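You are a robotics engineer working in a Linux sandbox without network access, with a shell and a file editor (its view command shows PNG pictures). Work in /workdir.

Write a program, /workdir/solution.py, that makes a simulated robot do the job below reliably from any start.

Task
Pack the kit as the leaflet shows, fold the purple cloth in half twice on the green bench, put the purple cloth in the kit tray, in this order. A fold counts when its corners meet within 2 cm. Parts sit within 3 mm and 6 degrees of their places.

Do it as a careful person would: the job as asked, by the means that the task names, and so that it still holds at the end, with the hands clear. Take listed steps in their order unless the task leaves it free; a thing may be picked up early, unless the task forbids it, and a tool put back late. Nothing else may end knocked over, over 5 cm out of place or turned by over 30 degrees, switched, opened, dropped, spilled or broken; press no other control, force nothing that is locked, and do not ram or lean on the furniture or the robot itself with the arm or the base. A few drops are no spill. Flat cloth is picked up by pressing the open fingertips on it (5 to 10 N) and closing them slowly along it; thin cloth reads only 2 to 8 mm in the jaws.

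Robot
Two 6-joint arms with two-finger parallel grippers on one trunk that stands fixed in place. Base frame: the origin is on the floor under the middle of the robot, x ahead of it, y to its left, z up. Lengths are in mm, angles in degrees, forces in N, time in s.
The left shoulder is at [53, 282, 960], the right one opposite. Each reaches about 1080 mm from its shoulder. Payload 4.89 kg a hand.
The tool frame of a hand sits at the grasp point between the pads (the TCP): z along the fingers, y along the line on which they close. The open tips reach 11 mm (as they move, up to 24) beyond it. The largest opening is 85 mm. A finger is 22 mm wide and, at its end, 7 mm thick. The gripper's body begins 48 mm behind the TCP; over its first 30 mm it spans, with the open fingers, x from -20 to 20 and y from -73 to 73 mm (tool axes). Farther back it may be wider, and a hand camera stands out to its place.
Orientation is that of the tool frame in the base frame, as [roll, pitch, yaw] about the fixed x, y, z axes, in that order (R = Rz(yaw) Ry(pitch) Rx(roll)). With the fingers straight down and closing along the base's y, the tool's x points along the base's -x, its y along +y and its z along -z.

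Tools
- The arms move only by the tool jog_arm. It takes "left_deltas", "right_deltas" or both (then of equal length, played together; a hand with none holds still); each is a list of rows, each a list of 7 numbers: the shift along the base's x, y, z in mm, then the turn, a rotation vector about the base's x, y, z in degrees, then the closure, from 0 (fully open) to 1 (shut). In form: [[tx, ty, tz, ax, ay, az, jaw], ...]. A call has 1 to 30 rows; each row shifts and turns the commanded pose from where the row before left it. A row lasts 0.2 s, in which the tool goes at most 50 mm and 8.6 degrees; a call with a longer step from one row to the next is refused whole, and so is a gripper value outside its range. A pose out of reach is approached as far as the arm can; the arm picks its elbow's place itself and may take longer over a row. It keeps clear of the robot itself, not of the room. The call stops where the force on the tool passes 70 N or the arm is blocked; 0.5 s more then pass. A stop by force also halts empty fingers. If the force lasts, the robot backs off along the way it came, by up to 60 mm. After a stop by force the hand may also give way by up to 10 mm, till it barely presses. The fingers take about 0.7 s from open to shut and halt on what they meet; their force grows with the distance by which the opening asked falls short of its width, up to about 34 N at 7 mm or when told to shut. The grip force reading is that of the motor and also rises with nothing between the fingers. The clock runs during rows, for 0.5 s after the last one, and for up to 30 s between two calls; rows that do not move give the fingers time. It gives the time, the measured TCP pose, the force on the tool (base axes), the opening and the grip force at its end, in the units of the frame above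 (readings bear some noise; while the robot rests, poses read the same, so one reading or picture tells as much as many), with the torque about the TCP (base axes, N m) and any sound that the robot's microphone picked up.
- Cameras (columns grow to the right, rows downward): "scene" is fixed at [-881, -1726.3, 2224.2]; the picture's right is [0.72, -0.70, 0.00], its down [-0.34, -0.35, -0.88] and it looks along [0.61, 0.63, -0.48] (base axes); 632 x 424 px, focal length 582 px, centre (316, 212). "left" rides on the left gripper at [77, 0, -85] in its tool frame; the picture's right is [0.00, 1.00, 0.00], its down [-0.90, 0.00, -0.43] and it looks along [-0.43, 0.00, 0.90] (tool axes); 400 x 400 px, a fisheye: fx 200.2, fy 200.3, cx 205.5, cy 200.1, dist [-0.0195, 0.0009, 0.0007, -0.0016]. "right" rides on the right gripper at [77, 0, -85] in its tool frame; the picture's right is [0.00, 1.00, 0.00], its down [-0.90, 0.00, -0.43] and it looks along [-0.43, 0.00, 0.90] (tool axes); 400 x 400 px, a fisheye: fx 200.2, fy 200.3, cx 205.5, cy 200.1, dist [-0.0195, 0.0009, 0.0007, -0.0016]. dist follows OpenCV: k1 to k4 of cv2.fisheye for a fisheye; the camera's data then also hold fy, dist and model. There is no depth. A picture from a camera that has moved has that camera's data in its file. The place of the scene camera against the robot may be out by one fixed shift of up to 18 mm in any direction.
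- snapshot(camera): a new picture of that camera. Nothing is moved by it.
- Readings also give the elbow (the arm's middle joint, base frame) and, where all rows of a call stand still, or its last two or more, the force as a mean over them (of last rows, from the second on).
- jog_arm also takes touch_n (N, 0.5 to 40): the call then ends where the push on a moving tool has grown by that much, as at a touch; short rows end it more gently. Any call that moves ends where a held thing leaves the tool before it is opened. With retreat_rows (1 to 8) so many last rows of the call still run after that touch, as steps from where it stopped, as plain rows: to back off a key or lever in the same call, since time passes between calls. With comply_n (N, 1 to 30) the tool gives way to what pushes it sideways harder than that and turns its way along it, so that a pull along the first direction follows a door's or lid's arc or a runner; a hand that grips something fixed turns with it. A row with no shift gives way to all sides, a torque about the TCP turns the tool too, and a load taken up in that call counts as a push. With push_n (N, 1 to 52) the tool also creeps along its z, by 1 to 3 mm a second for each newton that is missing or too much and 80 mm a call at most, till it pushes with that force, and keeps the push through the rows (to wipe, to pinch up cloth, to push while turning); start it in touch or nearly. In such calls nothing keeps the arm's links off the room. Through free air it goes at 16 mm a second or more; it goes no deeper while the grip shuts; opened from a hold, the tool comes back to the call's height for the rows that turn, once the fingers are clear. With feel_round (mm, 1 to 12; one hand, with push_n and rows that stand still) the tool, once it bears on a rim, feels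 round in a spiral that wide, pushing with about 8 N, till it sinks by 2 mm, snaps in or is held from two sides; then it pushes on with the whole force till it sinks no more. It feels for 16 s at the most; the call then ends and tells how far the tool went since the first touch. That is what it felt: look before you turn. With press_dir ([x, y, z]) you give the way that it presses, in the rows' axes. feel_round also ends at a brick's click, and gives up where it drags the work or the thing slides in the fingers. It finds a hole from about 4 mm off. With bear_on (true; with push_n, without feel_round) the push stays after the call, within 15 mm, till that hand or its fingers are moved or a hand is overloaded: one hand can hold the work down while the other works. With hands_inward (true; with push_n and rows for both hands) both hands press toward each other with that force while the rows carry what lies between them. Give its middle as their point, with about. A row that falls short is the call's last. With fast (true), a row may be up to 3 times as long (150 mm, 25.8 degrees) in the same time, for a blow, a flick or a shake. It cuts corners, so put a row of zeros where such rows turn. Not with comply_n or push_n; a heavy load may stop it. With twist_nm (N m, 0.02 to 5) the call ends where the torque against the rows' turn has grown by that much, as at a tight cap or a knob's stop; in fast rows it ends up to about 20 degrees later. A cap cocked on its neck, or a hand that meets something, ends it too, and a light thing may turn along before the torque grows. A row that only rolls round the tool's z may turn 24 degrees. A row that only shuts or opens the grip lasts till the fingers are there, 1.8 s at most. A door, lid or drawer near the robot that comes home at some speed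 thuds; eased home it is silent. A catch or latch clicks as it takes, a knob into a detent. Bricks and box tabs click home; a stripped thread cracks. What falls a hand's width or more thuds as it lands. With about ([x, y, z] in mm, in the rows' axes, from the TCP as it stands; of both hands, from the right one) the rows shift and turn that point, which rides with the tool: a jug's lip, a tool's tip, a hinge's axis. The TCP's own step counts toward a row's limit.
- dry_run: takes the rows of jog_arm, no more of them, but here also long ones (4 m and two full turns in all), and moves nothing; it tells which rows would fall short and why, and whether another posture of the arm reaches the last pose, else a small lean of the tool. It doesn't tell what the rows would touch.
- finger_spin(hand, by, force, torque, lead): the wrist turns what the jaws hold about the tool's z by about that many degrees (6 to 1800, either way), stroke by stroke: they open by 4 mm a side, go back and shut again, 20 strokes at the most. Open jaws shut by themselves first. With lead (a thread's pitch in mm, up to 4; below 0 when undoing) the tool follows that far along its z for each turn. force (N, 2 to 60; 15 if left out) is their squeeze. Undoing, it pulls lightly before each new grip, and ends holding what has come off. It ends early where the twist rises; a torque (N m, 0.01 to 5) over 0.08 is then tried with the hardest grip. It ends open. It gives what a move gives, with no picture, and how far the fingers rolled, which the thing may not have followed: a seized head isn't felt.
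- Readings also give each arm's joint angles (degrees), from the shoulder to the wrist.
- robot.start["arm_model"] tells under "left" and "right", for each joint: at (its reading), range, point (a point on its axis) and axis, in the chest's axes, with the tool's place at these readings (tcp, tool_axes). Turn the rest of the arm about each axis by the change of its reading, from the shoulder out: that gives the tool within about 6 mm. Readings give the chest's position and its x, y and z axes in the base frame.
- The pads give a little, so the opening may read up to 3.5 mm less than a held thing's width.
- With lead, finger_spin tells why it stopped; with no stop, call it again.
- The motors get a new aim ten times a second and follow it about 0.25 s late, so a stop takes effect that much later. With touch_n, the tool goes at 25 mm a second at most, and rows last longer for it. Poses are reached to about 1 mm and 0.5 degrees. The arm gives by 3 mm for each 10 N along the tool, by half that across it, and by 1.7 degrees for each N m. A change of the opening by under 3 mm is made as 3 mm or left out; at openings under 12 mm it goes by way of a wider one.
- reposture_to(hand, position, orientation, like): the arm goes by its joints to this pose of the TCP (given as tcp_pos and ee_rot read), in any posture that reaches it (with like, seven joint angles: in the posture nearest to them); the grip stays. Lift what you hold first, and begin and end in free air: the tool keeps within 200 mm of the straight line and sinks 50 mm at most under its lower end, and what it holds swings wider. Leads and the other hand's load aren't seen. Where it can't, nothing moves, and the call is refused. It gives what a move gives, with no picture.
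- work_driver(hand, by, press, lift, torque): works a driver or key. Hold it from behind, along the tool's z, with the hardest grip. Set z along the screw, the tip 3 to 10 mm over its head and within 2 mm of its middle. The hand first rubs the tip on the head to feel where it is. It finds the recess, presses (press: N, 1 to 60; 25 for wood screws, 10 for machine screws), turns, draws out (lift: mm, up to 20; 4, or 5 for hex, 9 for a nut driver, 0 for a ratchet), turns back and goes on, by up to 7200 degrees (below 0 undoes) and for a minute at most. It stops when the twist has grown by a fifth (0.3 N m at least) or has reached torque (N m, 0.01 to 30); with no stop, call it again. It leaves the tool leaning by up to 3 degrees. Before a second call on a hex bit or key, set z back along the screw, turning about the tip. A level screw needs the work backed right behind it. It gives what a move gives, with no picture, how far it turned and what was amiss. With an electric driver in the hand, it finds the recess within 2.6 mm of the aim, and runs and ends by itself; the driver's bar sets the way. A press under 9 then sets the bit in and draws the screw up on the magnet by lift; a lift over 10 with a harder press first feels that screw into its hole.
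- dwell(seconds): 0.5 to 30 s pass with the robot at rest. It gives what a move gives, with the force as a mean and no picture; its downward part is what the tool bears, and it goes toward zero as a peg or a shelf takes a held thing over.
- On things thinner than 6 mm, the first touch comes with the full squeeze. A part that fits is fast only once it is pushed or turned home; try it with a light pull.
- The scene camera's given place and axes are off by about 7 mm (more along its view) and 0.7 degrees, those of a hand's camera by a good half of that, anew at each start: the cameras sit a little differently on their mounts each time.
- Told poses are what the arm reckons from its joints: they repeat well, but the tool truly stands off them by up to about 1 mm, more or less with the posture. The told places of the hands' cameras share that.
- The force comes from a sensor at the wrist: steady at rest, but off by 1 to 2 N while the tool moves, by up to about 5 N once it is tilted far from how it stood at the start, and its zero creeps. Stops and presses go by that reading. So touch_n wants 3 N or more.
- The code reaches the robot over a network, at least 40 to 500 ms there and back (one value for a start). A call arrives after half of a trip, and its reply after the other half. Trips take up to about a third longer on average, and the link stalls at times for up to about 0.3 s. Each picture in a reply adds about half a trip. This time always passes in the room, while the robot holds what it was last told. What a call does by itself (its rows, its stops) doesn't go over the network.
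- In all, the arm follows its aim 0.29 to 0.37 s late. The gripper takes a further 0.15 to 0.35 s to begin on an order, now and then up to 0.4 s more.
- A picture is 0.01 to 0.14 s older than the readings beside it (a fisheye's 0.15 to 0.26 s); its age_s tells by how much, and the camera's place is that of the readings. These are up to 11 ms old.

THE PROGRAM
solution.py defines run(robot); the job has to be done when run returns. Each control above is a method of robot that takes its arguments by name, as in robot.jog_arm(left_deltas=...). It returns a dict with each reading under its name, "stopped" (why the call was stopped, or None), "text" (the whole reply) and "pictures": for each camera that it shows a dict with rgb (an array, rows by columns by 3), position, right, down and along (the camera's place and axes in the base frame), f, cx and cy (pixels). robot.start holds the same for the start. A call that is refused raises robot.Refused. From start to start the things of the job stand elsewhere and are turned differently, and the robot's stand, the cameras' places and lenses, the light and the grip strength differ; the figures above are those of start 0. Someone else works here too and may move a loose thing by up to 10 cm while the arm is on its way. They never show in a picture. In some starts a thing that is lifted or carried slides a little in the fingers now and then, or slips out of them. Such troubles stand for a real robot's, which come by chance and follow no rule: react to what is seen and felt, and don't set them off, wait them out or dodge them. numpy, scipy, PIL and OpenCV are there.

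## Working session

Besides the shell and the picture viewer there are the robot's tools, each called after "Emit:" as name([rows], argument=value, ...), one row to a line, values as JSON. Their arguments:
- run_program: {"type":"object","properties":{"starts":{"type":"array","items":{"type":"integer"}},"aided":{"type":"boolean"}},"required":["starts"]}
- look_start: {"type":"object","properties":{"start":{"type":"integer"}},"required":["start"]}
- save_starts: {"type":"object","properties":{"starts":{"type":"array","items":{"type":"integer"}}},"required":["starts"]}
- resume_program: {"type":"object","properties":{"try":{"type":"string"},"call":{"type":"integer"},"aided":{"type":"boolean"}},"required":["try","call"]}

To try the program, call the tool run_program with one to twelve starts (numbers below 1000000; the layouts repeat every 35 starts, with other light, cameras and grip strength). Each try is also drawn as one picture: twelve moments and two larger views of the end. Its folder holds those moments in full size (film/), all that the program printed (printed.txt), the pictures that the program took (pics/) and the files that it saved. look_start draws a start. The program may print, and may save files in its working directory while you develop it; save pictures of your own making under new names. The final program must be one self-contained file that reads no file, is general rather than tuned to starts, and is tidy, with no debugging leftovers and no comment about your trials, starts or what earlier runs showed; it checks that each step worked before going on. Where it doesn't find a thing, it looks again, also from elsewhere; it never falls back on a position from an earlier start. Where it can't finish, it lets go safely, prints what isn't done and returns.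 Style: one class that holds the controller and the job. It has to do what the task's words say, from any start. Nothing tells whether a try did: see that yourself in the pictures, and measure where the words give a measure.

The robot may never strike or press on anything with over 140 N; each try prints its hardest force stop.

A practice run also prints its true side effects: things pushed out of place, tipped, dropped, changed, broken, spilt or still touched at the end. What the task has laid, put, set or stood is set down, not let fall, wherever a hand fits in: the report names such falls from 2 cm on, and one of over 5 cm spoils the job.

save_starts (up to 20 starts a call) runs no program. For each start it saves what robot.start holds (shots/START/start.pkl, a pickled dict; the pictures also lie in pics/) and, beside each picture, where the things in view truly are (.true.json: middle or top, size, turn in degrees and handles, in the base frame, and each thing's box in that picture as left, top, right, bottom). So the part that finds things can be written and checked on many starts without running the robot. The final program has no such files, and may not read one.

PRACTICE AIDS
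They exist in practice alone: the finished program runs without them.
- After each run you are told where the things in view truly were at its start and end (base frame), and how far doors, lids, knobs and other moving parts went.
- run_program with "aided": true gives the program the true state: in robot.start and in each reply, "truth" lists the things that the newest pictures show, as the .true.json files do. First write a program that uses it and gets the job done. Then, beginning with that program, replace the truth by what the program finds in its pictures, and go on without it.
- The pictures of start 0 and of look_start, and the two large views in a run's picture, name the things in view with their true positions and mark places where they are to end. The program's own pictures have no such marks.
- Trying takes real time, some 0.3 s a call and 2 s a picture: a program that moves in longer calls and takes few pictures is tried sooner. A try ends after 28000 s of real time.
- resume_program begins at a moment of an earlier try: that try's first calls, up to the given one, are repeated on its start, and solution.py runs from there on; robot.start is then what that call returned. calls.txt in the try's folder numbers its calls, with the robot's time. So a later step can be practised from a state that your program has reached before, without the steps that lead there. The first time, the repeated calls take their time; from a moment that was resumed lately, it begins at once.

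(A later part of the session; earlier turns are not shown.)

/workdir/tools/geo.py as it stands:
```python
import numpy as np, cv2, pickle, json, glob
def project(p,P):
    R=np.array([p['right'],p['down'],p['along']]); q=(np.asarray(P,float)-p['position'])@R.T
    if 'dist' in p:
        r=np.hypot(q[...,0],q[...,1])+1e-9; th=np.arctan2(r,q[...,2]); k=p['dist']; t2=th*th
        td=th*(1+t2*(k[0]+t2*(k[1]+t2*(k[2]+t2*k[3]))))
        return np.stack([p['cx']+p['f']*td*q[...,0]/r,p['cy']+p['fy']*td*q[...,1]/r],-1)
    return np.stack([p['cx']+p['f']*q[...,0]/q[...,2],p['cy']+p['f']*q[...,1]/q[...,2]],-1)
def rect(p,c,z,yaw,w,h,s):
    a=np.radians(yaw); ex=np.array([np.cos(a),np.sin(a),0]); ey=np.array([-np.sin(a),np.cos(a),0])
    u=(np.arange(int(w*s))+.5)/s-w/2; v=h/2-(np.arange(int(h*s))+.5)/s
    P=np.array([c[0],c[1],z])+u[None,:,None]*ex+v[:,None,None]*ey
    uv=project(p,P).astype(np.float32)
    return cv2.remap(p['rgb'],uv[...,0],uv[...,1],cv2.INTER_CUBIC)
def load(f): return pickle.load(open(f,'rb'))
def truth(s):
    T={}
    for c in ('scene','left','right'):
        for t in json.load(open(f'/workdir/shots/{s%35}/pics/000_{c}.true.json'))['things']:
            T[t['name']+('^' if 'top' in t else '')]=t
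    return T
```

```bash
cd /workdir; cat dev/q.py dev/c19.py; cat tools/vw4.py
```

```text
def corners(b,c,tag):
    t=b.truth('purple cloth',b.snap(c,tag)); b.t=t
    return None if t is None else np.array(t['own_corners'])
def I(v): return np.round(v).astype(int).tolist()
def drag(b,oh):
    h='left'; C,E,wall=world(b)
    c=C.mean(0); yaw=ang(C[0]+C[3]-C[1]-C[2])-90; c2=np.array([E+132-oh,wall+145])
    p=c+rz(yaw)[:2,:2]@[-60,0]; q=c2+[-60,0]
    b.press({h:p},{h:att(yaw,0,0)},80,7,z=737)
    b.move([{h:(P3(q,b.pose(h)[0][2]),att(0,0,0),None)}],step=12,turn=3,push_n=7,press_dir=[0,0,-1])
    b.move([{h:(P3(q,800),None,None)},{h:(P3(c2+[20,0],900),None,85)}])
    return corners(b,h,'drag')
def grab1(b,g=32,s=14,dx=(4,4)):
    _,E,wall=world(b); C=drag(b,-4)[:,:2]; d=unit(C[0]+C[3]-C[1]-C[2]); psi=ang(d); n=np.array([d[1],-d[0]])
    pts={'left':(C[0]+C[3])/2-d*(s+2)+n*dx[0],'right':(C[1]+C[2])/2+d*(s-2)+n*dx[1]}
    t=lean([P3(pts['right']+n*30,740)],psi)
    A={'left':att(psi-180,8,0),'right':att(psi,t,-180)}
    b.move([{'right':([620,-150,1000],att(0,0,-60),None),'left':([700,480,920],att(-45,0,0),None)},{'right':([620,50,960],att(60,t,-160),None)},{h:(tcp(P3(pts[h],800),A[h]),A[h],None) for h in H}])
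    b.pinch(pts,A,g,8,n=6 if g<50 else 12,z=745 if g<50 else 739)
    def w(x,z,l,y=0): return {h:(P3(pts[h]+n*(30+x)+d*y,z),about(P3(d,0),-l)@A[h]) for h in H}
    b.tips([w(-30,760,0)],step=15); D=corners(b,'left','bite')[:,:2]
    e=[(D[i]-pts[h])@n for i,h in enumerate(('left','right','right','left'))]
    print('lean',t,'bite',I([-e[0]-e[3],-e[1]-e[2]]),I(e),[b.last[h+'_finger_gap'] for h in H])
    return w,n,d
def pr1(b,tag):
    C=corners(b,'left',tag); print('  ',tag,I(C[0]-C[3]),I(C[1]-C[2]),*([I(C[:,2])] if 'hang' in tag else []))
    return C
def spread(C):
    D=np.linalg.norm(C[:,None]-C,axis=-1); return int(round(D.max()))
def pr2(b,tag):
    C=corners(b,'left',tag); M=C-C.mean(0); print('  ',tag,spread(C),'x',I(M[:,0]),'y',I(M[:,1]),'z',I(C[:,2]-741),b.t['lies_open'])
    return C
def fold1(b,**kw):
    w,n,d=grab1(b,**kw); _,E,wall=world(b)
    b.tips([w(-20,800,8),w(10,885,20)],step=15)
    b.tips([w(10,858,20),w(-50,836,30),w(-115,772,45),w(-135,750,45)],step=12)
    b.move([{**{h:(None,None,16) for h in H},'n':2}])
    b.move([{h:(b.pose(h)[0]+P3(-n*25,6),None,None) for h in H},{h:(b.pose(h)[0]+P3(-n*40,60),None,None) for h in H}],step=15)
    b.move([{'left':(P3([E+110,wall+145],890),att(0,0,0),85),'right':([600,-50,950],att(60,20,-180),None)}])
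    return pr1(b,'f1')
def grab2(b,C,g=44,f=9,bias=0,inn=50,rows=6):
    h='left'; C=C[:,:2]; d=unit(C[0]+C[3]-C[1]-C[2]); n=np.array([d[1],-d[0]]); A=att(ang(n),0,0)
    p=C.mean(0)-n*inn+d*bias
    b.pinch({h:p},{h:A},g,f,n=rows,z=746 if g<62 else 741); b.tips([{h:(P3(p,760),A)}],step=15); D=corners(b,h,'bite2')[:,:2]; e=(D-p)@d
    print('   g,f,bias,inn',g,f,bias,inn,'bite2 N,F',I([e[0]+e[1],e[3]+e[2]]),I(e),b.last[h+'_finger_gap'])
    def w(x,z,l): return {h:(P3(p+n*25+d*x,z),about(P3(n,0),-l)@A)}
    return w,p,n,d,A
def fold2(b,C,g=85,f=9,bias=0,inn=40):
    h='left'; w,p,n,d,A=grab2(b,C,g,f,bias,inn,rows=12)
    u=(g-44)/2
    b.tips([w(0,830,0),w(80,885-u,-10)],step=15)
    b.tips([w(80,852-u,-10),w(20,826-u,-25),w(-35+u,770,-45),w(-52+u,753,-45)],step=10)
    b.move([{h:(None,None,20),'n':2}]); q=b.pose(h)[0]
    b.move([{h:(q+P3(-d*(25+u),8+u*.5),None,None)},{h:(q+P3(-d*(35+u),60),None,None)}],step=15)
    b.move([{h:(P3(p+n*30,880),A,85)}]); return pr2(b,'f2')
def carry(b,C,g,dy,dx,f=9):
    h='left'; K=np.array(b.t['corners'])[:,:2]; k=C[:,:2].mean(0); A=att(0,0,0)
    ys=np.sort(K[:,1]); xs=np.sort(K[:,0]); y0=ys[:2].mean(); xc=xs.mean(); p=np.array([k[0]-dx,y0+dy]); L=k[1]-p[1]
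    b.pinch({h:p},{h:A},g,f,n=10,z=748); print('   carry',g,dy,dx,'size',I([xs[2:].mean()-xs[:2].mean(),k[1]-y0]),'gap',b.last[h+'_finger_gap']); pr2(b,'got')
    t=b.truth('kit tray',b.snap('scene','s'),key='top'); yaw=(t['yaw']+180)%180-90; c=np.array(t['top'][:2]); u=L-g/2
    b.tips([{h:(P3(p+[0,30],800),A)},{h:(P3(p+[0,60],800+u+15),A)}],step=12); pr2(b,'hang3')
    A=att(yaw,0,0); d=A[:2,1]; n=np.array([d[1],-d[0]]); q=c+n*(p[0]-xc)
    b.tips([{h:(P3(q+d*x,z),A)} for x,z in ((60,815+u),(70,765+u),(70,748+u),(25,728+u),(62-u,757))],step=10); pr2(b,'laid3')
    b.move([{h:(None,None,24),'n':3}]); q=b.pose(h)[0]
    b.move([{h:(q+P3(-d*18,12),None,None)},{h:(q+P3(-d*22,50),None,None)}],step=10)
    b.move([{h:(P3(c+n*30,880),None,85)}]); pr2(b,'f3'); print('   in tray',I((np.array(b.t['centre'][:2])-c)),b.t['top_z'])
def lay2(b,w,n,hang,x0,run,rel=16):
    u=116-hang
    b.tips([w(-20,min(800,741+hang*.6),8),w(x0,741+hang+25,20)],step=15)
    x=x0-run; r=hang-28-12
    b.tips([w(x0,741+hang+10,20),w(x,741+hang-28,32),w(x-r+12,772,45),w(x-r-8,752,45)],step=10)
    b.move([{**{h:(None,None,rel) for h in H},'n':2}])
    b.move([{h:(b.pose(h)[0]+P3(-n*(25+u*.7),6+u*.5),None,None) for h in H},{h:(b.pose(h)[0]+P3(-n*(40+u*.7),60),None,None) for h in H}],step=15)
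def park(b,xy):
    b.move([{'left':(P3(xy,890),att(0,0,0),85),'right':([600,-50,950],att(60,20,-180),None)}])
def spin(b,C,sg):
    h='left'; _,E,wall=world(b); C=C[:,:2]; d=unit(C[0]+C[3]-C[1]-C[2]); n=np.array([d[1],-d[0]]); p=C.mean(0)-n*58
    a0=0 if sg<0 else -90
    b.press({h:p},{h:att(a0+ang(n),0,0)},80,7,z=739); z=b.pose(h)[0][2]
    b.move([{h:([E+135,wall+160,z],att(a0+sg*24,0,0),None)},{h:([E+135,wall+140,z],att(a0+sg*70,0,0),None)},{h:([E+135,wall+82,z],att(a0+sg*90,0,0),None)}],step=12,turn=4,push_n=7,press_dir=[0,0,-1])
    b.move([{h:([E+135,wall+82,800],None,None)},{h:([E+150,wall+82,890],att(0,0,0),85)}])
    return pr1(b,'spun')
def fold2h(b,C,sg,g,bias,s=18,ll=20):
    _,E,wall=world(b); C=C[:,:2]; n=unit(C[0]+C[3]-C[1]-C[2])*-sg; d=np.array([-n[1],n[0]]); psi=ang(d); m=C.mean(0)+n*bias*-sg
    pts={'left':m+d*98,'right':m+d*s} if sg<0 else {'left':m-d*s,'right':m-d*98}
    t=max(20,lean([P3(pts['right']+n*45,740)],psi))
    A={'left':att(psi-180,ll,0),'right':att(psi,t,-180)}
    b.move([{'left':(P3(pts['left']+d*80,900),att(-60,10,0),None)},{h:(tcp(P3(pts[h],820),A[h]),A[h],None) for h in H}])
    b.pinch(pts,A,g,9,n=12,z=741)
    def w(x,z,l,y=0): return {h:(P3(pts[h]+n*(30+x)+d*y,z),about(P3(d,0),-l)@A[h]) for h in H}
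    b.tips([w(-30,760,0)],step=15); D=corners(b,'left','bite2')[:,:2]; e=(D-m)@n*-sg-bias
    print('   sg,g,bias,s,lean',sg,g,bias,s,t,'bite2',I([e[0]+e[1],e[3]+e[2]]),I(e),[b.last[h+'_finger_gap'] for h in H])
    lay2(b,w,n,133-g/2,15,85,20); park(b,[E+120,m[1]-sg*60]); return pr2(b,'f2')
def carry2(b,C,sg,g,way,a=14,s=22,f=9):
    h='left'; k=C[:,:2].mean(0); K=np.array(b.t['corners'])[:,:2]; mid=K.mean(0)
    ix,iy=np.array([-1.,0]),np.array([0,-sg*1.]); v,o=(iy,ix) if way=='y' else (ix,iy); a0=0 if way=='y' else -90
    p=k+v*(a+g/2+3)+o*s; A=att(a0,0,0)
    b.pinch({h:p},{h:A},g,f,n=12,z=745); print('   carry',g,way,a,s,'size',I(np.ptp(K,axis=0)),'gap',b.last[h+'_finger_gap']); pr2(b,'got')
    t=b.truth('kit tray',b.snap('scene','s'),key='top'); yaw=(t['yaw']+180)%180-90; c=np.array(t['top'][:2]); R=rz(yaw)[:2,:2]
    b.tips([{h:(P3(p,800),A)},{h:(P3(p,880),A)}],step=12); pr2(b,'hang3')
    A=att(a0+yaw,0,0); q=c+R@(p-mid); v=R@v; o=R@o; z=(1 if way=='y' else .3)
    b.tips([{h:(P3(q+v*x*z+o*y,zz),A)} for x,y,zz in ((40,12,880),(40,12,820),(15,5,780),(0,0,754))],step=10); pr2(b,'laid3')
    b.move([{h:(None,None,None),'n':5}],push_n=5,press_dir=[0,0,-1])
    b.move([{h:(None,None,g),'n':14}],push_n=5,press_dir=[0,0,-1]); q=b.pose(h)[0]
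    b.move([{h:(q+[0,0,40],None,None)},{h:(P3(c+[30,0],880),att(0,0,0),85)}],step=20); pr2(b,'f3'); print('   in tray',I((np.array(b.t['centre'][:2])-c)),b.t['top_z'])
def fold1b(b,g,dx):
    w,n,d=grab1(b,g=g,dx=dx); _,E,wall=world(b)
    lay2(b,w,n,132-g/2,10,65,16); park(b,[E+110,wall+145]); return pr1(b,'f1')
def run(robot):
    b=B(robot); k=layout(b); h='left'
    g1,sg,g,bias,gc,way={16:(32,-1,85,0,60,'y'),21:(32,-1,60,0,60,'x'),22:(32,1,85,-3,44,'y'),10:(32,1,60,-3,44,'x'),14:(60,-1,85,0,80,'y'),15:(85,-1,60,0,80,'x'),1:(32,-1,85,0,44,'y'),6:(60,1,85,-3,60,'y')}[k]
    C=fold1b(b,g1,(6.5,-2) if g1==32 else (3,0)); C=spin(b,C,sg); C=fold2h(b,C,sg,g,bias)
    if spread(C)<35: carry2(b,C,sg,gc,way)
import sys,glob; sys.path[:0]=['/workdir/tools']
from geo import *; from mont import mont
# vw4.py RUN scale starts(comma) tags...
ims=[];labs=[]
for s in sys.argv[3].split(','):
    for tag in sys.argv[4:]:
        fs=sorted(glob.glob(f'/workdir/runs/{sys.argv[1]}_start{s}/v*_{tag}.pkl'))
        ims.append(load(fs[-1])['rgb'][30:300,20:380] if fs else np.zeros((270,360,3),np.uint8)); labs.append(f'{s} {tag}')
n=len(sys.argv[4:]); mont(ims,'/workdir/tmp/a.png',n if n>3 else 2*n if n>1 else 6,float(sys.argv[2]),labels=labs)
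```

```bash
cd /workdir; cat src/p0_head.py src/p1_move.py src/p2_see.py src/p3_plan.py
```

```text
"""Packs the sewing kit as its leaflet shows, folds the cloth twice and lays it in the tray."""
from dataclasses import dataclass
from itertools import combinations

import cv2
import numpy as np
from scipy import ndimage
from scipy.optimize import least_squares, linear_sum_assignment
from scipy.spatial.transform import Rotation

HANDS = ("left", "right")
UP = np.array([0.0, 0.0, 1.0])
CAMERA = np.array([77.0, 0.0, -85.0])       # a hand's camera in its tool frame

# Sizes of the things, in mm. In the tray's frame u runs along the rack, to the right as the
# leaflet draws it, and v from the cloth's compartment toward the rack.
BENCH = 740.0
TRAY_HALF = np.array([112.0, 145.0])
TRAY_RIM, RACK_TOP, PEG_TOP, TRAY_FLOOR = BENCH + 38, BENCH + 24, BENCH + 58, BENCH + 5
HOLE_RADIUS = 11.75
SLOTS_U = 42.0 * np.arange(-2, 3)
COMPARTMENT_V, COMPARTMENT_HALF = -59.0, np.array([106.0, 80.0])
KINDS = {
    "spool": dict(radius=17.0, height=52.0, row_v=111.5, bite=8.0, seat=RACK_TOP),
    "tube": dict(radius=12.0, height=56.0, row_v=50.0, bite=5.0, seat=TRAY_FLOOR),
}
LEAFLET_LEAN = 28.0
CARRY = BENCH + 86      # the level of a carried part's foot: over everything on the bench
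PAD_SPOTS = ((0, 7), (0, 13), (4, 17))      # where on a pad to take a part: across it, along it
JAW_PLAY = 3.0          # between each open finger and a part


class Failure(Exception):
    """A step could not be done."""


@dataclass
class View:
    """A hand camera's picture, with the place and the axes (as rows) that it was taken from."""
    rgb: np.ndarray
    origin: np.ndarray
    axes: np.ndarray
    lens: dict


@dataclass(eq=False)
class Part:
    """A spool or a tube: where it stands, on which level, and the slot that it belongs in."""
    kind: str
    colour: np.ndarray
    xy: np.ndarray
    foot: float = BENCH
    slot: int = -1
    seated: bool = False

    @property
    def radius(self):
        return KINDS[self.kind]["radius"]

    @property
    def height(self):
        return KINDS[self.kind]["height"]

    @property
    def top(self):
        return self.foot + self.height


def unit(v):
    return np.asarray(v, float) / np.linalg.norm(v)


def at(xy, z):
    """Points of the plan, raised to the height z."""
    xy = np.asarray(xy, float)[..., :2]
    return np.concatenate([xy, np.broadcast_to(z, xy.shape[:-1])[..., None]], -1)


def heading(degrees):
    a = np.radians(degrees)
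    return np.stack([np.cos(a), np.sin(a)], -1)


def bearing(v):
    return float(np.degrees(np.arctan2(v[1], v[0])))


def turn(axis, degrees):
    return Rotation.from_rotvec(np.asarray(axis, float) * degrees, degrees=True).as_matrix()


def attitude(toward, lean, flipped=False):
    """Tool axes for fingers that lean toward a bearing and close across it.

    The camera is below the leaning hand, or on top of it when flipped.
    """
    down = np.diag([1.0, -1.0, -1.0]) if flipped else np.diag([-1.0, 1.0, -1.0])
    return turn(UP, toward) @ turn([0, -1, 0], lean) @ down


def chroma(rgb):
    """Red and blue against green, as log ratios: the colour apart from the light's strength."""
    log = np.log(np.maximum(rgb, 0) + 10.0)
    return log[..., [0, 2]] - log[..., 1:2]


def warmth(rgb):
    return chroma(rgb) @ np.float32([1, -1])


def yellowness(rgb):
    return np.maximum(np.minimum(rgb[..., 0], rgb[..., 1]) - rgb[..., 2], 0)


class KitPacker:
    """The controller of the two arms and the job that they do."""

    def __init__(self, robot):
        self.robot = robot
        self.reading = robot.start
        self.gap = {hand: 85.0 for hand in HANDS}
        self.mount = {hand: np.zeros(6) for hand in HANDS}
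        self.parts = []
        self.tray_middle = self.tray_axes = self.leaflet_foot = None

    # ------------------------------------------------------------------ moving

    def pose(self, hand):
        axes = Rotation.from_euler("xyz", self.reading[hand + "_ee_rot"], degrees=True).as_matrix()
        return np.array(self.reading[hand + "_tcp_pos"], float), axes

    def play(self, *legs, step=45.0, twist=8.0, **options):
        """Moves through the legs and tells whether the hands got to the end of them.

        A leg maps hands to (position, axes, gap), where None keeps what is; under "rows" it may
        name the least number of rows that it lasts.
        """
        hands = [hand for hand in HANDS if any(hand in leg for leg in legs)]
        now = {hand: (*self.pose(hand), self.gap[hand]) for hand in hands}
        rows = {hand: [] for hand in hands}
        for leg in legs:
            count, changes = leg.get("rows", 1), {}
            for hand in hands:
                old = now[hand]
                new = now[hand] = [o if n is None else n for o, n in zip(old, leg.get(hand, old))]
                shift = np.asarray(new[0], float) - old[0]
                swing = Rotation.from_matrix(new[1] @ old[1].T).as_rotvec(degrees=True)
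                count = int(np.ceil(max(count, np.linalg.norm(shift) / step, np.linalg.norm(swing) / twist)))
                changes[hand] = np.r_[shift, swing], old[2], new[2]
            for hand, (change, old_gap, new_gap) in changes.items():
                for gap in np.linspace(old_gap, new_gap, count + 1)[1:]:
                    rows[hand].append([*(change / count).tolist(), float(np.clip(1 - gap / 85, 0, 1))])
        for hand in hands:
            self.gap[hand] = now[hand][2]
        for first in range(0, len(rows[hands[0]]), 30):
            deltas = {hand + "_deltas": rows[hand][first:first + 30] for hand in hands}
            self.reading = self.robot.jog_arm(**deltas, **options)
            if self.reading["stopped"] or any("out of reach" in key for key in self.reading):
                return False
        return True

    def go(self, hand, position=None, axes=None, gap=None, rows=1, **options):
        return self.play({hand: (position, axes, gap), "rows": rows}, **options)

    def settle(self, hand, position, axes):
        """Takes out what is left of a move's error."""
        for _ in range(3):
            here, turned = self.pose(hand)
            if (np.linalg.norm(here - position) < 0.3
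                    and Rotation.from_matrix(turned @ axes.T).magnitude() < np.radians(0.2)):
                break
            self.go(hand, position, axes, rows=2)

    def look(self, hand):
        self.reading = self.robot.dwell(seconds=0.5)        # a picture lags, so come to rest first
        return self.as_view(hand, self.robot.snapshot(camera=hand)["pictures"][hand])

    def look_from(self, hand, place, axes):
        """Brings the hand's camera to a place, or as near to it as the arm gets, and looks."""
        self.go(hand, np.asarray(place, float) - axes @ CAMERA, axes)
        return self.look(hand)

    @staticmethod
    def in_reach(hand, position, axes):
        """Whether the arm gets to the pose without being stretched out or wound up at the wrist."""
        side = 1 if hand == "left" else -1
        wrist = position - 241.8 * axes[:, 2] - [60, 420 * side, 960]
        across = np.hypot(*wrist[:2])
        if across < 250:
            return False
        forward = at(heading(bearing(wrist) + side * np.degrees(np.arcsin(133.7 / across))), 0)
        link = unit(np.cross(axes[:, 2], np.cross(UP, forward)))
        forearm = wrist - 100 * link
        roll = np.degrees(np.arctan2(axes[:, 1] @ link, -axes[:, 0] @ link))
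        return bool(np.hypot(forearm @ forward, forearm[2]) < 803 and -120 < roll < 170)

    # ------------------------------------------------------------------ seeing

    def as_view(self, hand, picture):
        """The picture with the camera's place corrected by the mount's measured error."""
        axes = np.array([picture[k] for k in ("right", "down", "along")], float)
        origin, axes = self.remount(np.array(picture["position"], float), axes, self.mount[hand])
        return View(np.asarray(picture["rgb"], np.float32), origin, axes, picture)

    @staticmethod
    def remount(origin, axes, error):
        return origin + error[:3] @ axes, turn(error[3:], 1) @ axes

    @staticmethod
    def sample(view, points):
        """The colours in which a two-dimensional array of points in the room appears."""
        q = (points - view.origin) @ view.axes.T
        off_axis = np.hypot(q[..., 0], q[..., 1]) + 1e-9
        angle = np.arctan2(off_axis, q[..., 2])
        lens = view.lens
        spread = angle * np.polyval([*lens["dist"][::-1], 1.0], angle ** 2) / off_axis
        cols = (lens["cx"] + lens["f"] * spread * q[..., 0]).astype(np.float32)
        rows = (lens["cy"] + lens["fy"] * spread * q[..., 1]).astype(np.float32)
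        return cv2.remap(view.rgb, cols, rows, cv2.INTER_CUBIC)

    def plan_view(self, view, z, middle, half, step=1.0):
        """The picture laid out on the level z, and the x and y of each of its pixels."""
        span = np.arange(-half, half + step, step)
        grid = np.stack(np.meshgrid(span, span, indexing="ij"), -1) + middle[:2]
        return self.sample(view, at(grid, z)), grid

    @staticmethod
    def ring_mean(image, inner, outer):
        span = np.arange(-int(outer) - 1, int(outer) + 2)
        r = np.hypot(span[:, None], span)
        kernel = np.clip(np.minimum(r - inner, outer - r) + 0.5, 0, 1).astype(np.float32)
        return cv2.filter2D(image, -1, kernel / kernel.sum())

    @staticmethod
    def peaks(score, least, grid, most=14):
        found = np.argwhere((score == ndimage.maximum_filter(score, 21)) & (score > least))
        found = found[np.argsort(-score[tuple(found.T)])][:most]
        return [grid[tuple(k)] for k in found]

    def ring_colour(self, view, xy, z, radii):
        points = xy + np.asarray(radii, float)[:, None, None] * heading(np.arange(0, 360, 15))
        return np.median(self.sample(view, at(points, z)).reshape(-1, 3), 0)

    def fit_circle(self, view, kind, xy, z):
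        """The middle of a hole or of a part's top near xy, from its edges; None if there is none."""
        xy = np.array(xy[:2], float)
        start = xy.copy()
        offsets = np.arange(-6, 6.01, 0.25)
        edges = {"hole": [(HOLE_RADIUS, 1)], "tube": [(11.8, 1)], "spool": [(8.9, -1), (14.0, 1)]}[kind]
        faint = {"hole": 0.1, "tube": 2.0, "spool": 0.4}[kind]
        for window in (4.0, 2.5, 1.5, 1.2):
            spokes = heading(np.arange(0, 360, 7.5))
            if kind == "tube":      # toward the camera the cap's side hides the edge of its top
                away = (xy - view.origin[:2]) / (view.origin[2] - z)
                spokes = spokes[spokes @ away > -0.03]
                own = self.ring_colour(view, xy, z, [2, 4, 6])
            misses, strengths = [], []
            for radius, sign in edges:
                rgb = self.sample(view, at(xy + spokes[:, None] * (radius + offsets)[:, None], z))
                if kind == "tube":
                    level = np.linalg.norm(rgb - own, axis=-1)
                    level += 60 * np.linalg.norm(chroma(rgb) - chroma(own), axis=-1)
                else:
                    level = yellowness(rgb) if kind == "spool" else np.sqrt(np.maximum(rgb.sum(-1), 1))
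                slope = np.maximum(sign * ndimage.gaussian_filter1d(level, 1.5, order=1), 0)
                weight = (slope * np.exp(-0.5 * (offsets / window) ** 2)) ** 4 + 1e-12
                misses.append(weight @ offsets / weight.sum(1))
                strengths.append(weight.max(1) ** 0.25)
            misses, strengths = np.concatenate(misses), np.concatenate(strengths)
            terms = np.c_[np.tile(spokes, (len(edges), 1)), np.repeat(np.eye(len(edges)), len(spokes), 0)]
            clear = np.minimum(strengths / min(np.median(strengths), 3 * faint), 1)
            weight = clear
            for _ in range(6):
                normal = terms.T @ (terms * weight[:, None]) + np.diag([0.1, 0.1] + [4.0] * len(edges))
                fit = np.linalg.solve(normal, terms.T @ (weight * misses))
                left = misses - terms @ fit
                weight = clear / (1 + (left / 0.4) ** 2)
            xy += fit[:2]
        on_circle = np.mean((np.abs(left) < 0.7) & (clear > 0.3))
        self.dbg = (on_circle, fit[2:], np.median(strengths))
        if (on_circle < 0.65 or np.abs(fit[2:]).max() > 1.3 or np.median(strengths) < faint
                or np.linalg.norm(xy - start) > 9):
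            return None
        return xy

    def find_holes(self, view, middle, half):
        image, grid = self.plan_view(view, RACK_TOP, middle, half)
        light = np.log(np.maximum(image.mean(-1), 0) + 10)
        around = self.ring_mean(light, 13.5, 16.5)
        uneven = np.sqrt(np.maximum(self.ring_mean(light ** 2, 13.5, 16.5) - around ** 2, 0))
        score = around - self.ring_mean(light, -1, 10) - 1.5 * uneven
        fits = [self.fit_circle(view, "hole", xy, RACK_TOP) for xy in self.peaks(score, 0.25, grid)]
        return [xy for xy in fits if xy is not None]

    def find_tops(self, view, kind, foot, middle, half):
        """The parts of one kind that stand upright on the level foot, as (xy, colour)."""
        z = foot + KINDS[kind]["height"]
        image, grid = self.plan_view(view, z, middle, half)
        if kind == "spool":
            span = np.arange(-16, 17)
            r = np.hypot(span[:, None], span)
            rings = np.exp(-0.5 * ((r - 7.3) / 1.8) ** 2) + 0.7 * np.exp(-0.5 * ((r - 15.2) / 1.5) ** 2)
            rings = np.where(r < 16.5, rings - rings[r < 16.5].mean(), 0).astype(np.float32)
            yellow = yellowness(image)
            spread = self.ring_mean(yellow ** 2, -1, 16.5) - self.ring_mean(yellow, -1, 16.5) ** 2
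            score = cv2.filter2D(yellow, -1, rings / np.sqrt((rings ** 2).sum() * (r < 16.5).sum()))
            guesses = self.peaks(score / np.sqrt(np.maximum(spread, 0) + 9), 0.35, grid)
        else:
            tint = chroma(image)
            inside = self.ring_mean(tint, -1, 9.5)
            uneven = np.sqrt(np.maximum(self.ring_mean(tint ** 2, -1, 9.5) - inside ** 2, 0).sum(-1))
            contrast = np.linalg.norm(inside - self.ring_mean(tint, 13, 17), axis=-1)
            guesses = self.peaks(contrast - 1.5 * uneven, 0.12, grid, 24)
        tops = []
        for guess in guesses:
            xy = self.fit_circle(view, kind, guess, z)
            if xy is None or any(np.linalg.norm(xy - other) < 15 for other, _ in tops):
                continue
            colour = self.top_colour(view, kind, xy, z)
            if colour is not None:
                tops.append((xy, colour))
        return tops

    def top_colour(self, view, kind, xy, z):
        """The tint of a part's top and, for a spool, its lightness against its own yellow ring."""
        if kind == "tube":
            rgb = self.ring_colour(view, xy, z, [2, 5, 8])
            return np.r_[chroma(rgb), 0.0] if np.linalg.norm(chroma(rgb)) > 0.45 else None
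        rgb = self.ring_colour(view, xy, z, [11, 12])
        ring = self.ring_colour(view, xy, z, [7, 8])
        return np.r_[chroma(rgb), np.log((rgb.mean() + 10) / (ring.mean() + 10))]

    # ------------------------------------------------------------------ planning grasps

    def on_tray(self, u, v):
        return self.tray_middle + np.stack(np.broadcast_arrays(u, v), -1) @ self.tray_axes

    def slot_place(self, kind, slot):
        return self.on_tray(SLOTS_U[slot], KINDS[kind]["row_v"])

    @staticmethod
    def hand_shape(gap):
        """Points on the outside of a hand, in its tool frame."""
        half = gap / 2
        blocks = [  # half width, inner and outer side, from and to along the fingers
            (11, half, half + 7, -15, 22), (14, half + 5, half + 22, -30, -18), (18, half, half + 30, -48, -32),
            (20, 0, max(half + 30, 62), -78, -48), (42, 0, 45, -160, -80), (60, 0, 60, -290, -170)]
        points = [[x, side * y, z] for width, inner, outer, back, front in blocks for side in (-1, 1)
                  for x in (-width, 0, width) for y in (inner, outer) for z in np.linspace(back, front, 5)]
        return np.array(points + [CAMERA + 22 * side * d for d in np.eye(3) for side in (-1, 1)])

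    def clearance(self, part, xy, points):
        """The room between points of a hand and everything but the part, which is to stand at xy."""
        posts = [(*other.xy, other.radius, other.top) for other in self.parts if other is not part]
        posts += [(*peg, 5, PEG_TOP) for peg in self.slot_place("spool", np.arange(5))
                  if np.linalg.norm(peg - xy) > 10]
        posts = np.array(posts)[:, None]
        low = points[points[:, 2] < CARRY + 10]
        by_posts = np.maximum(np.linalg.norm(low[:, :2] - posts[..., :2], axis=-1) - posts[..., 2],
                              low[:, 2] - posts[..., 3])
        outside = (np.abs((low[:, :2] - self.tray_middle) @ self.tray_axes.T) - TRAY_HALF).max(1)
        by_walls = np.maximum(np.maximum(outside, -outside - 6), low[:, 2] - TRAY_RIM)
        leaflet = self.leaflet_foot - 8 + (points[:, 2] - BENCH) * np.tan(np.radians(LEAFLET_LEAN))
        return float(min(by_posts.min(), by_walls.min(), (leaflet - points[:, 0]).min()))

    def best_approach(self, hand, part, xy, top, lean, grip):
        """The most room that a hand can have with the part's top at a place, and its axes for that."""
        flipped = hand == "right"
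        shape = self.hand_shape(2 * part.radius + 2 * JAW_PLAY)
        best = (-np.inf, None)
        for toward in range(10, 131, 5) if flipped else range(-120, 31, 5):
            axes = attitude(toward, lean, flipped)
            tcp = at(xy, top) - axes @ grip
            if self.in_reach(hand, tcp, axes) and self.in_reach(hand, tcp + 80 * UP, axes):
                room = self.clearance(part, xy, tcp + shape @ axes.T)
                room = min(room, 6) + 0.05 * min(room, 20) - 0.004 * abs(abs(toward) - 65)
                if room > best[0]:
                    best = (room, axes)
        return best

    def plan_transfer(self, hand, part, xy, foot):
        """How to take the part and stand it at xy: the tool's axes at either end, which have one
        lean so that the part stays upright, and the place of the part's top in the tool frame."""
        best = (1.0, None)
        flipped = hand == "right"
        for lean in range(15, 51, 5) if flipped else (5, 15, 25):
            up = attitude(0, lean, flipped)[2]
            for rank, (across, along) in enumerate(PAD_SPOTS):
                grip = np.array([across if flipped else -across, 0, along]) + KINDS[part.kind]["bite"] * up
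                room_to, put = self.best_approach(hand, part, xy, foot + part.height, lean, grip)
                if room_to > best[0]:
                    room_from, take = self.best_approach(hand, part, part.xy, part.top, lean, grip)
                    worth = min(room_from, room_to) - 0.03 * abs(lean - 35) - 0.7 * rank
                    if worth > best[0]:
                        best = (worth, (take, put, grip))
                        self.dbg = min(room_from, room_to), rank
        return best[1]
```

```bash
cd /workdir; cat src/p4_survey.py src/p5_kit.py src/p9_run.py src/dbg.py build.sh
```

```text
    # ------------------------------------------------------------------ the tray, the parts, the leaflet

    def find_row(self, view):
        """The rack's five holes, or the tubes in them, in a row; None if not all of them show."""
        middle = view.origin[:2] + view.axes[2, :2] * 100
        points = self.find_holes(view, middle, 340)
        if any(part.seated and part.kind == "tube" for part in self.parts):
            points += [xy for xy, _ in self.find_tops(view, "tube", TRAY_FLOOR, middle, 340)]
        for first, last in combinations(points, 2):
            if abs(np.linalg.norm(last - first) / np.ptp(SLOTS_U) - 1) < 0.1:
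                row = np.linspace(first, last, 5)
                misses = np.linalg.norm(row[:, None] - np.array(points), axis=-1)
                if misses.min(1).max() < 4:
                    return np.array(points)[misses.argmin(1)]
        return None

    def compartment_side(self, view, row):
        """The side of the row on which the tray goes on for the longer way: 1 left, -1 right, 0 unclear."""
        along = unit(row[-1] - row[0])
        across = np.array([-along[1], along[0]])
        wood = np.median(warmth(self.sample(view, at((row[1:] + row[:-1])[None] / 2, RACK_TOP))))

        def wooden(us, side):
            spots = row[2] + np.array(us)[:, None, None] * along + side * np.arange(115, 180, 8)[:, None] * across
            return np.mean(warmth(self.sample(view, at(spots, TRAY_RIM))) > wood - 0.35)

        left, right = (wooden((-90, -45, 0, 45, 90), side) - wooden((-130, 130), side) for side in (1, -1))
        return np.sign(left - right) if max(left, right) > 0.7 and abs(left - right) > 0.25 else 0

    def set_tray(self, middle, yaw):
        self.tray_middle, self.tray_axes = np.asarray(middle), heading(np.array([yaw, yaw + 90]))

    def find_tray(self, hand):
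        """Looks over the bench till the rack shows; gives the view and the row of holes in it."""
        axes = attitude(50, 25, True) if hand == "right" else attitude(-10, 10)
        places = [(790, 40, 1040), (700, 120, 1040), (830, 150, 1040), (720, -80, 1040), (850, -40, 1000)]
        if self.tray_middle is not None:
            places.insert(0, (*self.tray_middle - [10, 30 if hand == "right" else -30], 1020))
        for place in places:
            view = self.look_from(hand, place, axes)
            row = self.find_row(view)
            side = 0 if row is None else self.compartment_side(view, row)
            if side:
                row = row[::-1] if side > 0 else row
                yaw = bearing(row[-1] - row[0])
                self.set_tray(row.mean(0) - KINDS["tube"]["row_v"] * heading(yaw + 90), yaw)
                return view, row
        raise Failure("the kit tray is not to be seen")

    def calibrate(self, hand):
        """Finds how the hand's camera sits on its mount, from views of the rack from several sides."""
        if hand == "right":
            sides = [((-10, -40, 950), attitude(100, 30, True)), ((-20, -30, 950), attitude(45, 42, True)),
                     ((-60, 30, 990), attitude(60, 10, True))]
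        else:
            sides = [((-10, 110, 970), attitude(-90, 10)), ((-110, 40, 960), attitude(-10, 10)),
                     ((-70, -40, 1000), attitude(35, 0))]
        sights = [self.find_tray(hand)]
        for offset, axes in sides * 2:
            view = self.look_from(hand, at(self.slot_place("tube", 2), 0) + offset, axes)
            row = self.find_row(view)
            if row is not None and (row[-1] - row[0]) @ self.tray_axes[0] < 0:
                row = row[::-1]
            if row is not None and np.linalg.norm(row[2] - sights[0][1][2]) < 14:
                sights.append((view, row))
            else:
                again = self.find_tray(hand)
                if np.linalg.norm(again[1][2] - sights[0][1][2]) > 4:       # the tray has been moved
                    sights = [again]
            if len(sights) == 4:
                break
        rays = [(at(row, self.row_levels()) - view.origin) @ view.axes.T for view, row in sights]

        def misfit(x):
            self.set_tray(x[6:8], x[8])
            misses = [x[:6] / [4, 4, 7, 0.4, 0.4, 0.4]]
            for (view, _), ray in zip(sights, rays):
                origin, axes = self.remount(view.origin, view.axes, x[:6])
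                ray = ray @ axes
                seen = origin[:2] + ray[:, :2] * ((self.row_levels() - origin[2]) / ray[:, 2])[:, None]
                off = seen - self.slot_place("tube", np.arange(5))
                misses += [off.mean(0) / 0.4, (off - off.mean(0)).ravel() / 0.25]
            return np.concatenate(misses)

        start = np.r_[np.zeros(6), self.tray_middle, bearing(self.tray_axes[0])]
        found = least_squares(misfit, start, loss="soft_l1").x
        self.set_tray(found[6:8], found[8])
        self.mount[hand] = self.mount[hand] + found[:6]

    def row_levels(self):
        """The level of what shows in each slot of the tubes' row: the hole's rim or a tube's top."""
        levels = np.full(5, RACK_TOP)
        for part in self.parts:
            if part.seated and part.kind == "tube":
                levels[part.slot] = part.top
        return levels

    def track_tray(self, view, near):
        """Corrects the tray's place from the holes and parts that show around a point of it."""
        marks = [("hole", self.slot_place("tube", slot), RACK_TOP, 1.0)
                 for slot in np.flatnonzero(self.row_levels() == RACK_TOP)]
        marks += [(part.kind, self.slot_place(part.kind, part.slot), part.top, 0.1)
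                  for part in self.parts if part.seated]
        pairs = [(xy, self.fit_circle(view, kind, xy, z), trust / (1 + (np.linalg.norm(xy - near) / 80) ** 2))
                 for kind, xy, z, trust in marks]
        pairs = [pair for pair in pairs if pair[1] is not None]
        if len(pairs) < 2:
            return False
        expected, seen, weight = (np.array(column) for column in zip(*pairs))
        was, now = np.average(expected, 0, weight), np.average(seen, 0, weight)
        a, b = expected - was, seen - now
        angle = np.arctan2(weight @ (a[:, 0] * b[:, 1] - a[:, 1] * b[:, 0]), weight @ (a * b).sum(1) + 600)
        spin = turn(UP, np.degrees(angle))[:2, :2]
        if np.average(np.linalg.norm(a @ spin.T - b, axis=1), weights=weight) > 1.5:
            return False
        self.set_tray(now + spin @ (self.tray_middle - was), bearing(self.tray_axes[0]) + np.degrees(angle))
        for part in self.parts:
            if part.seated:
                part.xy = self.slot_place(part.kind, part.slot)
        return True

    def standing_parts(self, view, foot=BENCH):
        """The parts that stand upright on a level, well inside the view."""
        middle = view.origin[:2] + view.axes[2, :2] * 60
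        found = [Part(kind, colour, xy, foot) for kind in KINDS
                 for xy, colour in self.find_tops(view, kind, foot, middle, 1.15 * (view.origin[2] - foot))]

        def is_side_of(part, other):
            body = (view.origin[:2] - other.xy) * other.height / (view.origin[2] - foot)
            share = np.clip((part.xy - other.xy) @ body / (body @ body + 1e-6), 0, 1)
            return (part.kind == "tube" and (share > 0 or other.kind == "spool")
                    and np.linalg.norm(other.xy + share * body - part.xy) < other.radius + 3)

        def on_level(part):
            return (np.abs(self.tray_axes @ (part.xy - self.tray_middle)) < TRAY_HALF).all() == (foot > BENCH)

        return [part for part in found if on_level(part)
                and np.linalg.norm(part.xy - view.origin[:2]) < 1.1 * (view.origin[2] - part.top)
                and not any(other is not part and is_side_of(part, other) for other in found)]

    def survey(self):
        """Looks over the bench's right end from one place after another.

        After each look it yields the view and the parts that two views so far agree on.
        """
        once, twice = [], []
        for place, toward in (((760, -190, 1060), 25), ((790, -290, 1010), 80), ((720, -90, 1010), 40),
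                              ((870, -190, 1010), 35), ((660, -260, 1010), 25), ((780, -420, 1010), 60),
                              ((840, -300, 990), 25), ((840, -90, 990), 60), ((680, -150, 990), 90)):
            view = self.look_from("right", place, attitude(toward, 25, True))
            seen = self.standing_parts(view)
            for part in seen:
                if any(self.alike(part, other) and np.linalg.norm(part.xy - other.xy) < 6 for other in once):
                    twice = [other for other in twice if not self.alike(part, other)
                             and np.linalg.norm(part.xy - other.xy) > 20] + [part]
            once += seen
            yield view, twice

    def find_parts(self):
        """Finds the five spools and the five tubes; gives the views that it took."""
        views = []
        for view, parts in self.survey():
            views.append(view)
            if all(sum(part.kind == kind for part in parts) == 5 for kind in KINDS):
                self.parts = parts
                return views
        raise Failure("five spools and five tubes are not to be seen")

    def find_again(self, part):
        """Looks for a part that is not where it was, and notes where the other loose ones are now."""
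        for _, parts in self.survey():
            found = False
            for seen in parts:
                known = min((other for other in self.parts if other.kind == seen.kind),
                            key=lambda other: self.colour_gap(seen, other))
                if not known.seated:
                    known.xy, known.foot = seen.xy, seen.foot
                    found |= known is part
            if found:
                return
        raise Failure(f"a {part.kind} is lost")

    @staticmethod
    def colour_gap(part, other):
        return np.linalg.norm((part.colour - other.colour) * [1, 0.6, 0.8])

    def alike(self, part, other):
        return part.kind == other.kind and self.colour_gap(part, other) < 0.33

    def find_drawing(self, view):
        """The leaflet's drawing of the kit from above: its place, and its colours by kind and slot."""
        lean = np.radians(LEAFLET_LEAN)
        right, up = np.array([0.0, -1.0, 0.0]), np.array([np.sin(lean), 0.0, np.cos(lean)])
        corner = np.array([(self.leaflet_foot or 980) - 40 * np.tan(lean), view.origin[1] + 330, BENCH - 40])

        def in_room(pixels):
            return corner + pixels[..., :1] * right + pixels[..., 1:] * up

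        page = self.sample(view, in_room(np.stack(np.meshgrid(np.arange(660.0), np.arange(380.0)), -1)))
        warm = cv2.GaussianBlur(warmth(page), (0, 0), 1)
        light = page.min(-1)
        brown = (warm - np.median(warm[light >= np.percentile(light, 85)]) > 0.24) & (page.max(-1) > 35)
        brown = cv2.morphologyEx(brown.astype(np.uint8), cv2.MORPH_OPEN, np.ones((3, 3)))
        for outline in cv2.findContours(brown, cv2.RETR_EXTERNAL, cv2.CHAIN_APPROX_SIMPLE)[0]:
            hull = cv2.convexHull(outline)
            middle, size, angle = cv2.minAreaRect(hull)
            if not (50 < min(size) < 130 and abs(max(size) / min(size) - 1.3) < 0.2
                    and cv2.contourArea(hull) > 0.88 * size[0] * size[1]):
                continue
            box = cv2.boxPoints((middle, size, angle))
            box = hull[np.linalg.norm(hull[:, 0] - box[:, None], axis=-1).argmin(1), 0].astype(np.float32)
            for start in range(4):
                corners = np.roll(box, start, 0)
                if np.linalg.norm(corners[1] - corners[0]) > np.linalg.norm(corners[2] - corners[1]):
                    continue
                to_page = cv2.getPerspectiveTransform(
                    np.float32(TRAY_HALF * [[-1, -1], [1, -1], [1, 1], [-1, 1]]), corners)

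                def dots(v, radius, warp=to_page):
                    spots = np.c_[SLOTS_U, np.full(5, v)][:, None] + radius * heading(np.arange(0, 360, 20))
                    return np.median(self.sample(view, in_room(cv2.perspectiveTransform(spots, warp))), 1)

                rack, tubes = dots(79, 4), dots(KINDS["tube"]["row_v"], 3)
                spools = dots(KINDS["spool"]["row_v"], 10)
                if (np.ptp(chroma(rack), axis=0).max() < 0.2
                        and np.linalg.norm(chroma(tubes) - chroma(rack), axis=1).min() > 0.2):
                    ray = in_room(np.array(middle)) - view.origin
                    place = view.origin + ray * (BENCH + 56 - view.origin[2]) / ray[2]
                    return place, {"tube": np.c_[chroma(tubes), np.zeros(5)],
                                   "spool": np.c_[chroma(spools), np.log(spools.mean(1) / rack.mean(1))]}
        return None

    def read_leaflet(self, views):
        """Gives each part its slot, by the colours in the leaflet's drawing of the kit from above."""
        sights = [sight for sight in map(self.find_drawing, views) if sight]
        place = sights[0][0] if sights else np.array([1000.0, -170.0, BENCH + 56])
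        for offset in ((-125, -20, 170), (-130, -70, 170), (-130, 40, 180), (-190, -130, 230), (-190, 110, 230)):
            sight = self.find_drawing(self.look_from("right", place + offset, attitude(25, 55, True)))
            if sight is None:
                continue
            self.leaflet_foot = sight[0][0] - 56 * np.tan(np.radians(LEAFLET_LEAN))
            agreement = []
            for kind, drawn in sight[1].items():
                parts = [part for part in self.parts if part.kind == kind]
                drawn, real = (c - c.mean(0) for c in (drawn, np.array([part.colour for part in parts])))
                likeness = real @ drawn.T / np.linalg.norm(real) / np.linalg.norm(drawn)
                rows, slots = linear_sum_assignment(likeness, maximize=True)
                agreement.append(likeness[rows, slots].sum())
                for part, slot in zip(parts, slots):
                    part.slot = int(slot)
            self.dbg = agreement
            if min(agreement) > 0.85:
                return
        raise Failure("the leaflet cannot be read")

    # ------------------------------------------------------------------ packing the kit

    def park(self, hand):
        if hand == "left":
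            self.go(hand, [600, 520, 1030], attitude(0, 0), 85)
        else:
            self.go(hand, [600, -150, 960], attitude(50, 20, True), 85)

    def rise(self, hand, level):
        here = self.pose(hand)[0]
        return here[2] >= level or self.go(hand, at(here, level), step=30)

    def spot_part(self, view, part, radius):
        """The middle of a part's top if it shows within some distance of where it should be."""
        for xy, colour in self.find_tops(view, part.kind, part.foot, part.xy, radius + 20):
            seen = Part(part.kind, colour, xy)
            known = min((other for other in self.parts if other.kind == part.kind),
                        key=lambda other: self.colour_gap(seen, other))
            if known is part and np.linalg.norm(xy - part.xy) < radius:
                return xy
        return None

    def take(self, hand, part, axes, grip):
        """Closes the fingers on a standing part and lifts it; False if it is not there."""
        def tcp(above=0.0):
            return at(part.xy, part.top + above) - axes @ grip

        opening = 2 * (part.radius + JAW_PLAY)
        self.rise(hand, CARRY + 30)
        self.go(hand, at(tcp(), CARRY + 35), axes, opening + 20)
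        xy = self.spot_part(self.look(hand), part, 12)
        if xy is None:
            return False
        part.xy = xy
        self.go(hand, tcp(28), axes, opening, rows=3)
        xy = self.spot_part(self.look(hand), part, 5)
        if xy is None:
            return False
        part.xy = xy
        self.go(hand, tcp(28), axes)
        if not self.go(hand, tcp(), axes, step=5, touch_n=6):
            self.rise(hand, CARRY + 30)
            return False
        self.settle(hand, tcp(), axes)
        self.go(hand, gap=0)
        if abs(self.reading[hand + "_finger_gap"] - 2 * part.radius) > 4:
            self.go(hand, gap=opening)
            self.rise(hand, CARRY + 30)
            return False
        return self.go(hand, tcp(CARRY - part.foot), step=25)

    def holds(self, hand, part):
        return self.reading[hand + "_finger_gap"] > 2 * part.radius - 6

    def insert(self, hand, part, axes, grip):
        """Stands the held part on its peg or in its hole and lets go; False if it is lost on the way."""
        seat = KINDS[part.kind]["seat"]
        behind = heading(bearing(axes[:, 2]))
        for distance in (85, 120, 60):
            self.go(hand, at(self.slot_place("tube", part.slot) - distance * behind, CARRY + part.height)
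                    - axes @ grip, axes, step=35)
            view = self.look(hand)
            if not self.holds(hand, part):
                return False
            if self.track_tray(view, self.slot_place(part.kind, part.slot)):
                break
            self.find_tray(hand)
        else:
            raise Failure("the rack is not to be made out")
        here, turned = self.pose(hand)
        top = here + turned @ grip
        xy = self.fit_circle(view, part.kind, top, top[2])
        self.dbg = None if xy is None else (xy - top[:2]).round(1)
        if xy is not None:
            grip = turned.T @ (at(xy, top[2]) - here)

        def tcp(foot):
            return at(self.slot_place(part.kind, part.slot), foot + part.height) - axes @ grip

        entry = (PEG_TOP if part.kind == "spool" else RACK_TOP) + 5
        self.play({hand: (tcp(CARRY), axes, None)}, {hand: (tcp(entry), axes, None)}, step=20)
        self.settle(hand, tcp(entry), axes)
        self.go(hand, tcp(seat - 3), axes, step=3, touch_n=5)
        self.note("down", hand, self.pose(hand)[0] - tcp(seat))
        if self.pose(hand)[0][2] > tcp(seat + 4)[2] and self.holds(hand, part):
            self.go(hand, rows=10, push_n=8, press_dir=[0, 0, -1], feel_round=4)
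            self.note("felt", hand, self.pose(hand)[0] - tcp(seat))
        self.go(hand, gap=2 * (part.radius + JAW_PLAY))
        self.go(hand, self.pose(hand)[0] + 55 * UP, step=20)
        return True

    def is_seated(self, hand, part):
        """Checks by sight that the part stands in its slot, and notes that."""
        placed = Part(part.kind, part.colour, self.slot_place(part.kind, part.slot), KINDS[part.kind]["seat"])
        xy = self.fit_circle(self.look(hand), part.kind, placed.xy, placed.top)
        self.note("seated", hand, None if xy is None else self.tray_axes @ (xy - placed.xy))
        if xy is not None and np.linalg.norm(xy - placed.xy) < 3.5:
            part.xy, part.foot, part.seated = placed.xy, placed.foot, True
        return part.seated

    def pack_part(self, part):
        for _ in range(5):
            plan = self.plan_transfer("right", part, self.slot_place(part.kind, part.slot), KINDS[part.kind]["seat"])
            if plan is None:
                print("no plan")
                return
            take, put, grip = plan
            if self.take("right", part, take, grip) and self.insert("right", part, put, grip) \
                    and self.is_seated("right", part):
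                return
            self.go("right", gap=85)
            self.find_again(part)
        raise Failure(f"a {part.kind} does not go into its place")

    def pack_kit(self):
        self.play({"left": ([600, 520, 1030], None, None), "right": ([700, -220, 1000], attitude(-70, 0), None)},
                  {"right": ([720, -100, 980], attitude(50, 25, True), None)})
        self.calibrate("right")
        self.read_leaflet(self.find_parts())
        for kind in KINDS:
            for part in sorted((part for part in self.parts if part.kind == kind),
                               key=lambda part: -self.slot_place(kind, part.slot)[1]):
                self.pack_part(part)
        self.park("right")

    def work(self):
        self.pack_kit()


def run(robot):
    KitPacker(robot).work()


import pickle, traceback
class Spy:
    def __init__(s, robot): s.r = robot; s.start = robot.start; s.Refused = robot.Refused; s.truth = {}; s.n = 0; s.calls = 0; s.take(robot.start)
    def take(s, r):
        for t in r.get('truth') or []:
            s.truth[t['name'] + ('^' if 'top' in t else '')] = t
    def __getattr__(s, k):
        f = getattr(s.r, k)
        def g(**kw):
            r = f(**kw); s.take(r); s.last = r; s.calls += 1
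            if r.get('stopped') and 'as much as was asked' not in r['stopped']: print(f'   #{s.calls} STOP', r['stopped'][:150])
            if any('reach' in x for x in r): print(f'   #{s.calls} REACH')
            if k == 'jog_arm':
                for x in r:
                    if 'sound' in x or 'heard' in x or 'microph' in x: print(f'   #{s.calls}', x, str(r[x])[:80])
            return r
        return g
class Dev(KitPacker):
    def look(s, hand):
        v = super().look(hand); r = s.robot; r.n += 1
        import sys
        fr = sys._getframe(1); fr = fr.f_back if fr.f_code.co_name == 'look_from' else fr
        d = dict(v.lens); d.update(cam=hand, tag=fr.f_code.co_name, truth=r.last.get('truth'), mount=s.mount[hand], call=r.calls,
                                   read={k: x for k, x in s.reading.items() if k not in ('pictures', 'truth', 'text', 'arm_model')})
        pickle.dump(d, open(f'v{r.n:03d}_{hand}_{d["tag"]}.pkl', 'wb'))
        return v
    def note(s, tag, hand, v):
        print(tag, None if v is None else np.round(v, 1).tolist(), *([s.dbg, s.reading[hand + '_finger_gap']] if tag == 'down' else []), end='\n' if tag == 'seated' else ' ')
    def calibrate(s, hand):
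        super().calibrate(hand); t = s.robot.truth.get('kit tray')
        print('cal', hand, s.mount[hand].round(1), t and ((s.tray_middle - t['centre'][:2]).round(1), round(bearing(s.tray_axes[0]) - t['yaw'], 1)))
    def pack_part(s, part):
        print(f'#{s.robot.calls} {part.kind[0]}{part.slot}', end=' '); super().pack_part(part)
    def find_again(s, part):
        print('AGAIN', s.robot.n, end=' '); super().find_again(part); print(part.xy.round(), end=' ')
def run(robot):
    d = Dev(Spy(robot))
    try: d.work()
    except Exception: print(traceback.format_exc()[-700:])
#!/bin/bash
cd /workdir; cat src/p[0-9]*.py > solution.py; for f in "$@"; do cat $f >> solution.py; done; python -m py_compile solution.py && wc -l solution.py
```

```bash
cd /workdir; ls runs | tail -30; python tools/vw4.py 029 0.8 16,21,22,10 f2 got hang3 laid3 f3; ls runs/029_start16
```

```text
026_start25
026_start6
027_start1
027_start10
027_start14
027_start15
027_start16
027_start19
027_start21
027_start22
027_start25
027_start6
028_start1
028_start10
028_start14
028_start15
028_start16
028_start19
028_start21
028_start22
028_start25
028_start6
029_start1
029_start10
029_start14
029_start15
029_start16
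029_start21
029_start22
029_start6
calls.txt
film
film.png
pics
printed.txt
solution.py
v001_left_drag.pkl
v002_left_bite.pkl
v003_left_f1.pkl
v004_left_spun.pkl
v005_left_bite2.pkl
v006_left_f2.pkl
v007_left_got.pkl
v008_scene_s.pkl
v009_left_hang3.pkl
v010_left_laid3.pkl
v011_left_f3.pkl
```

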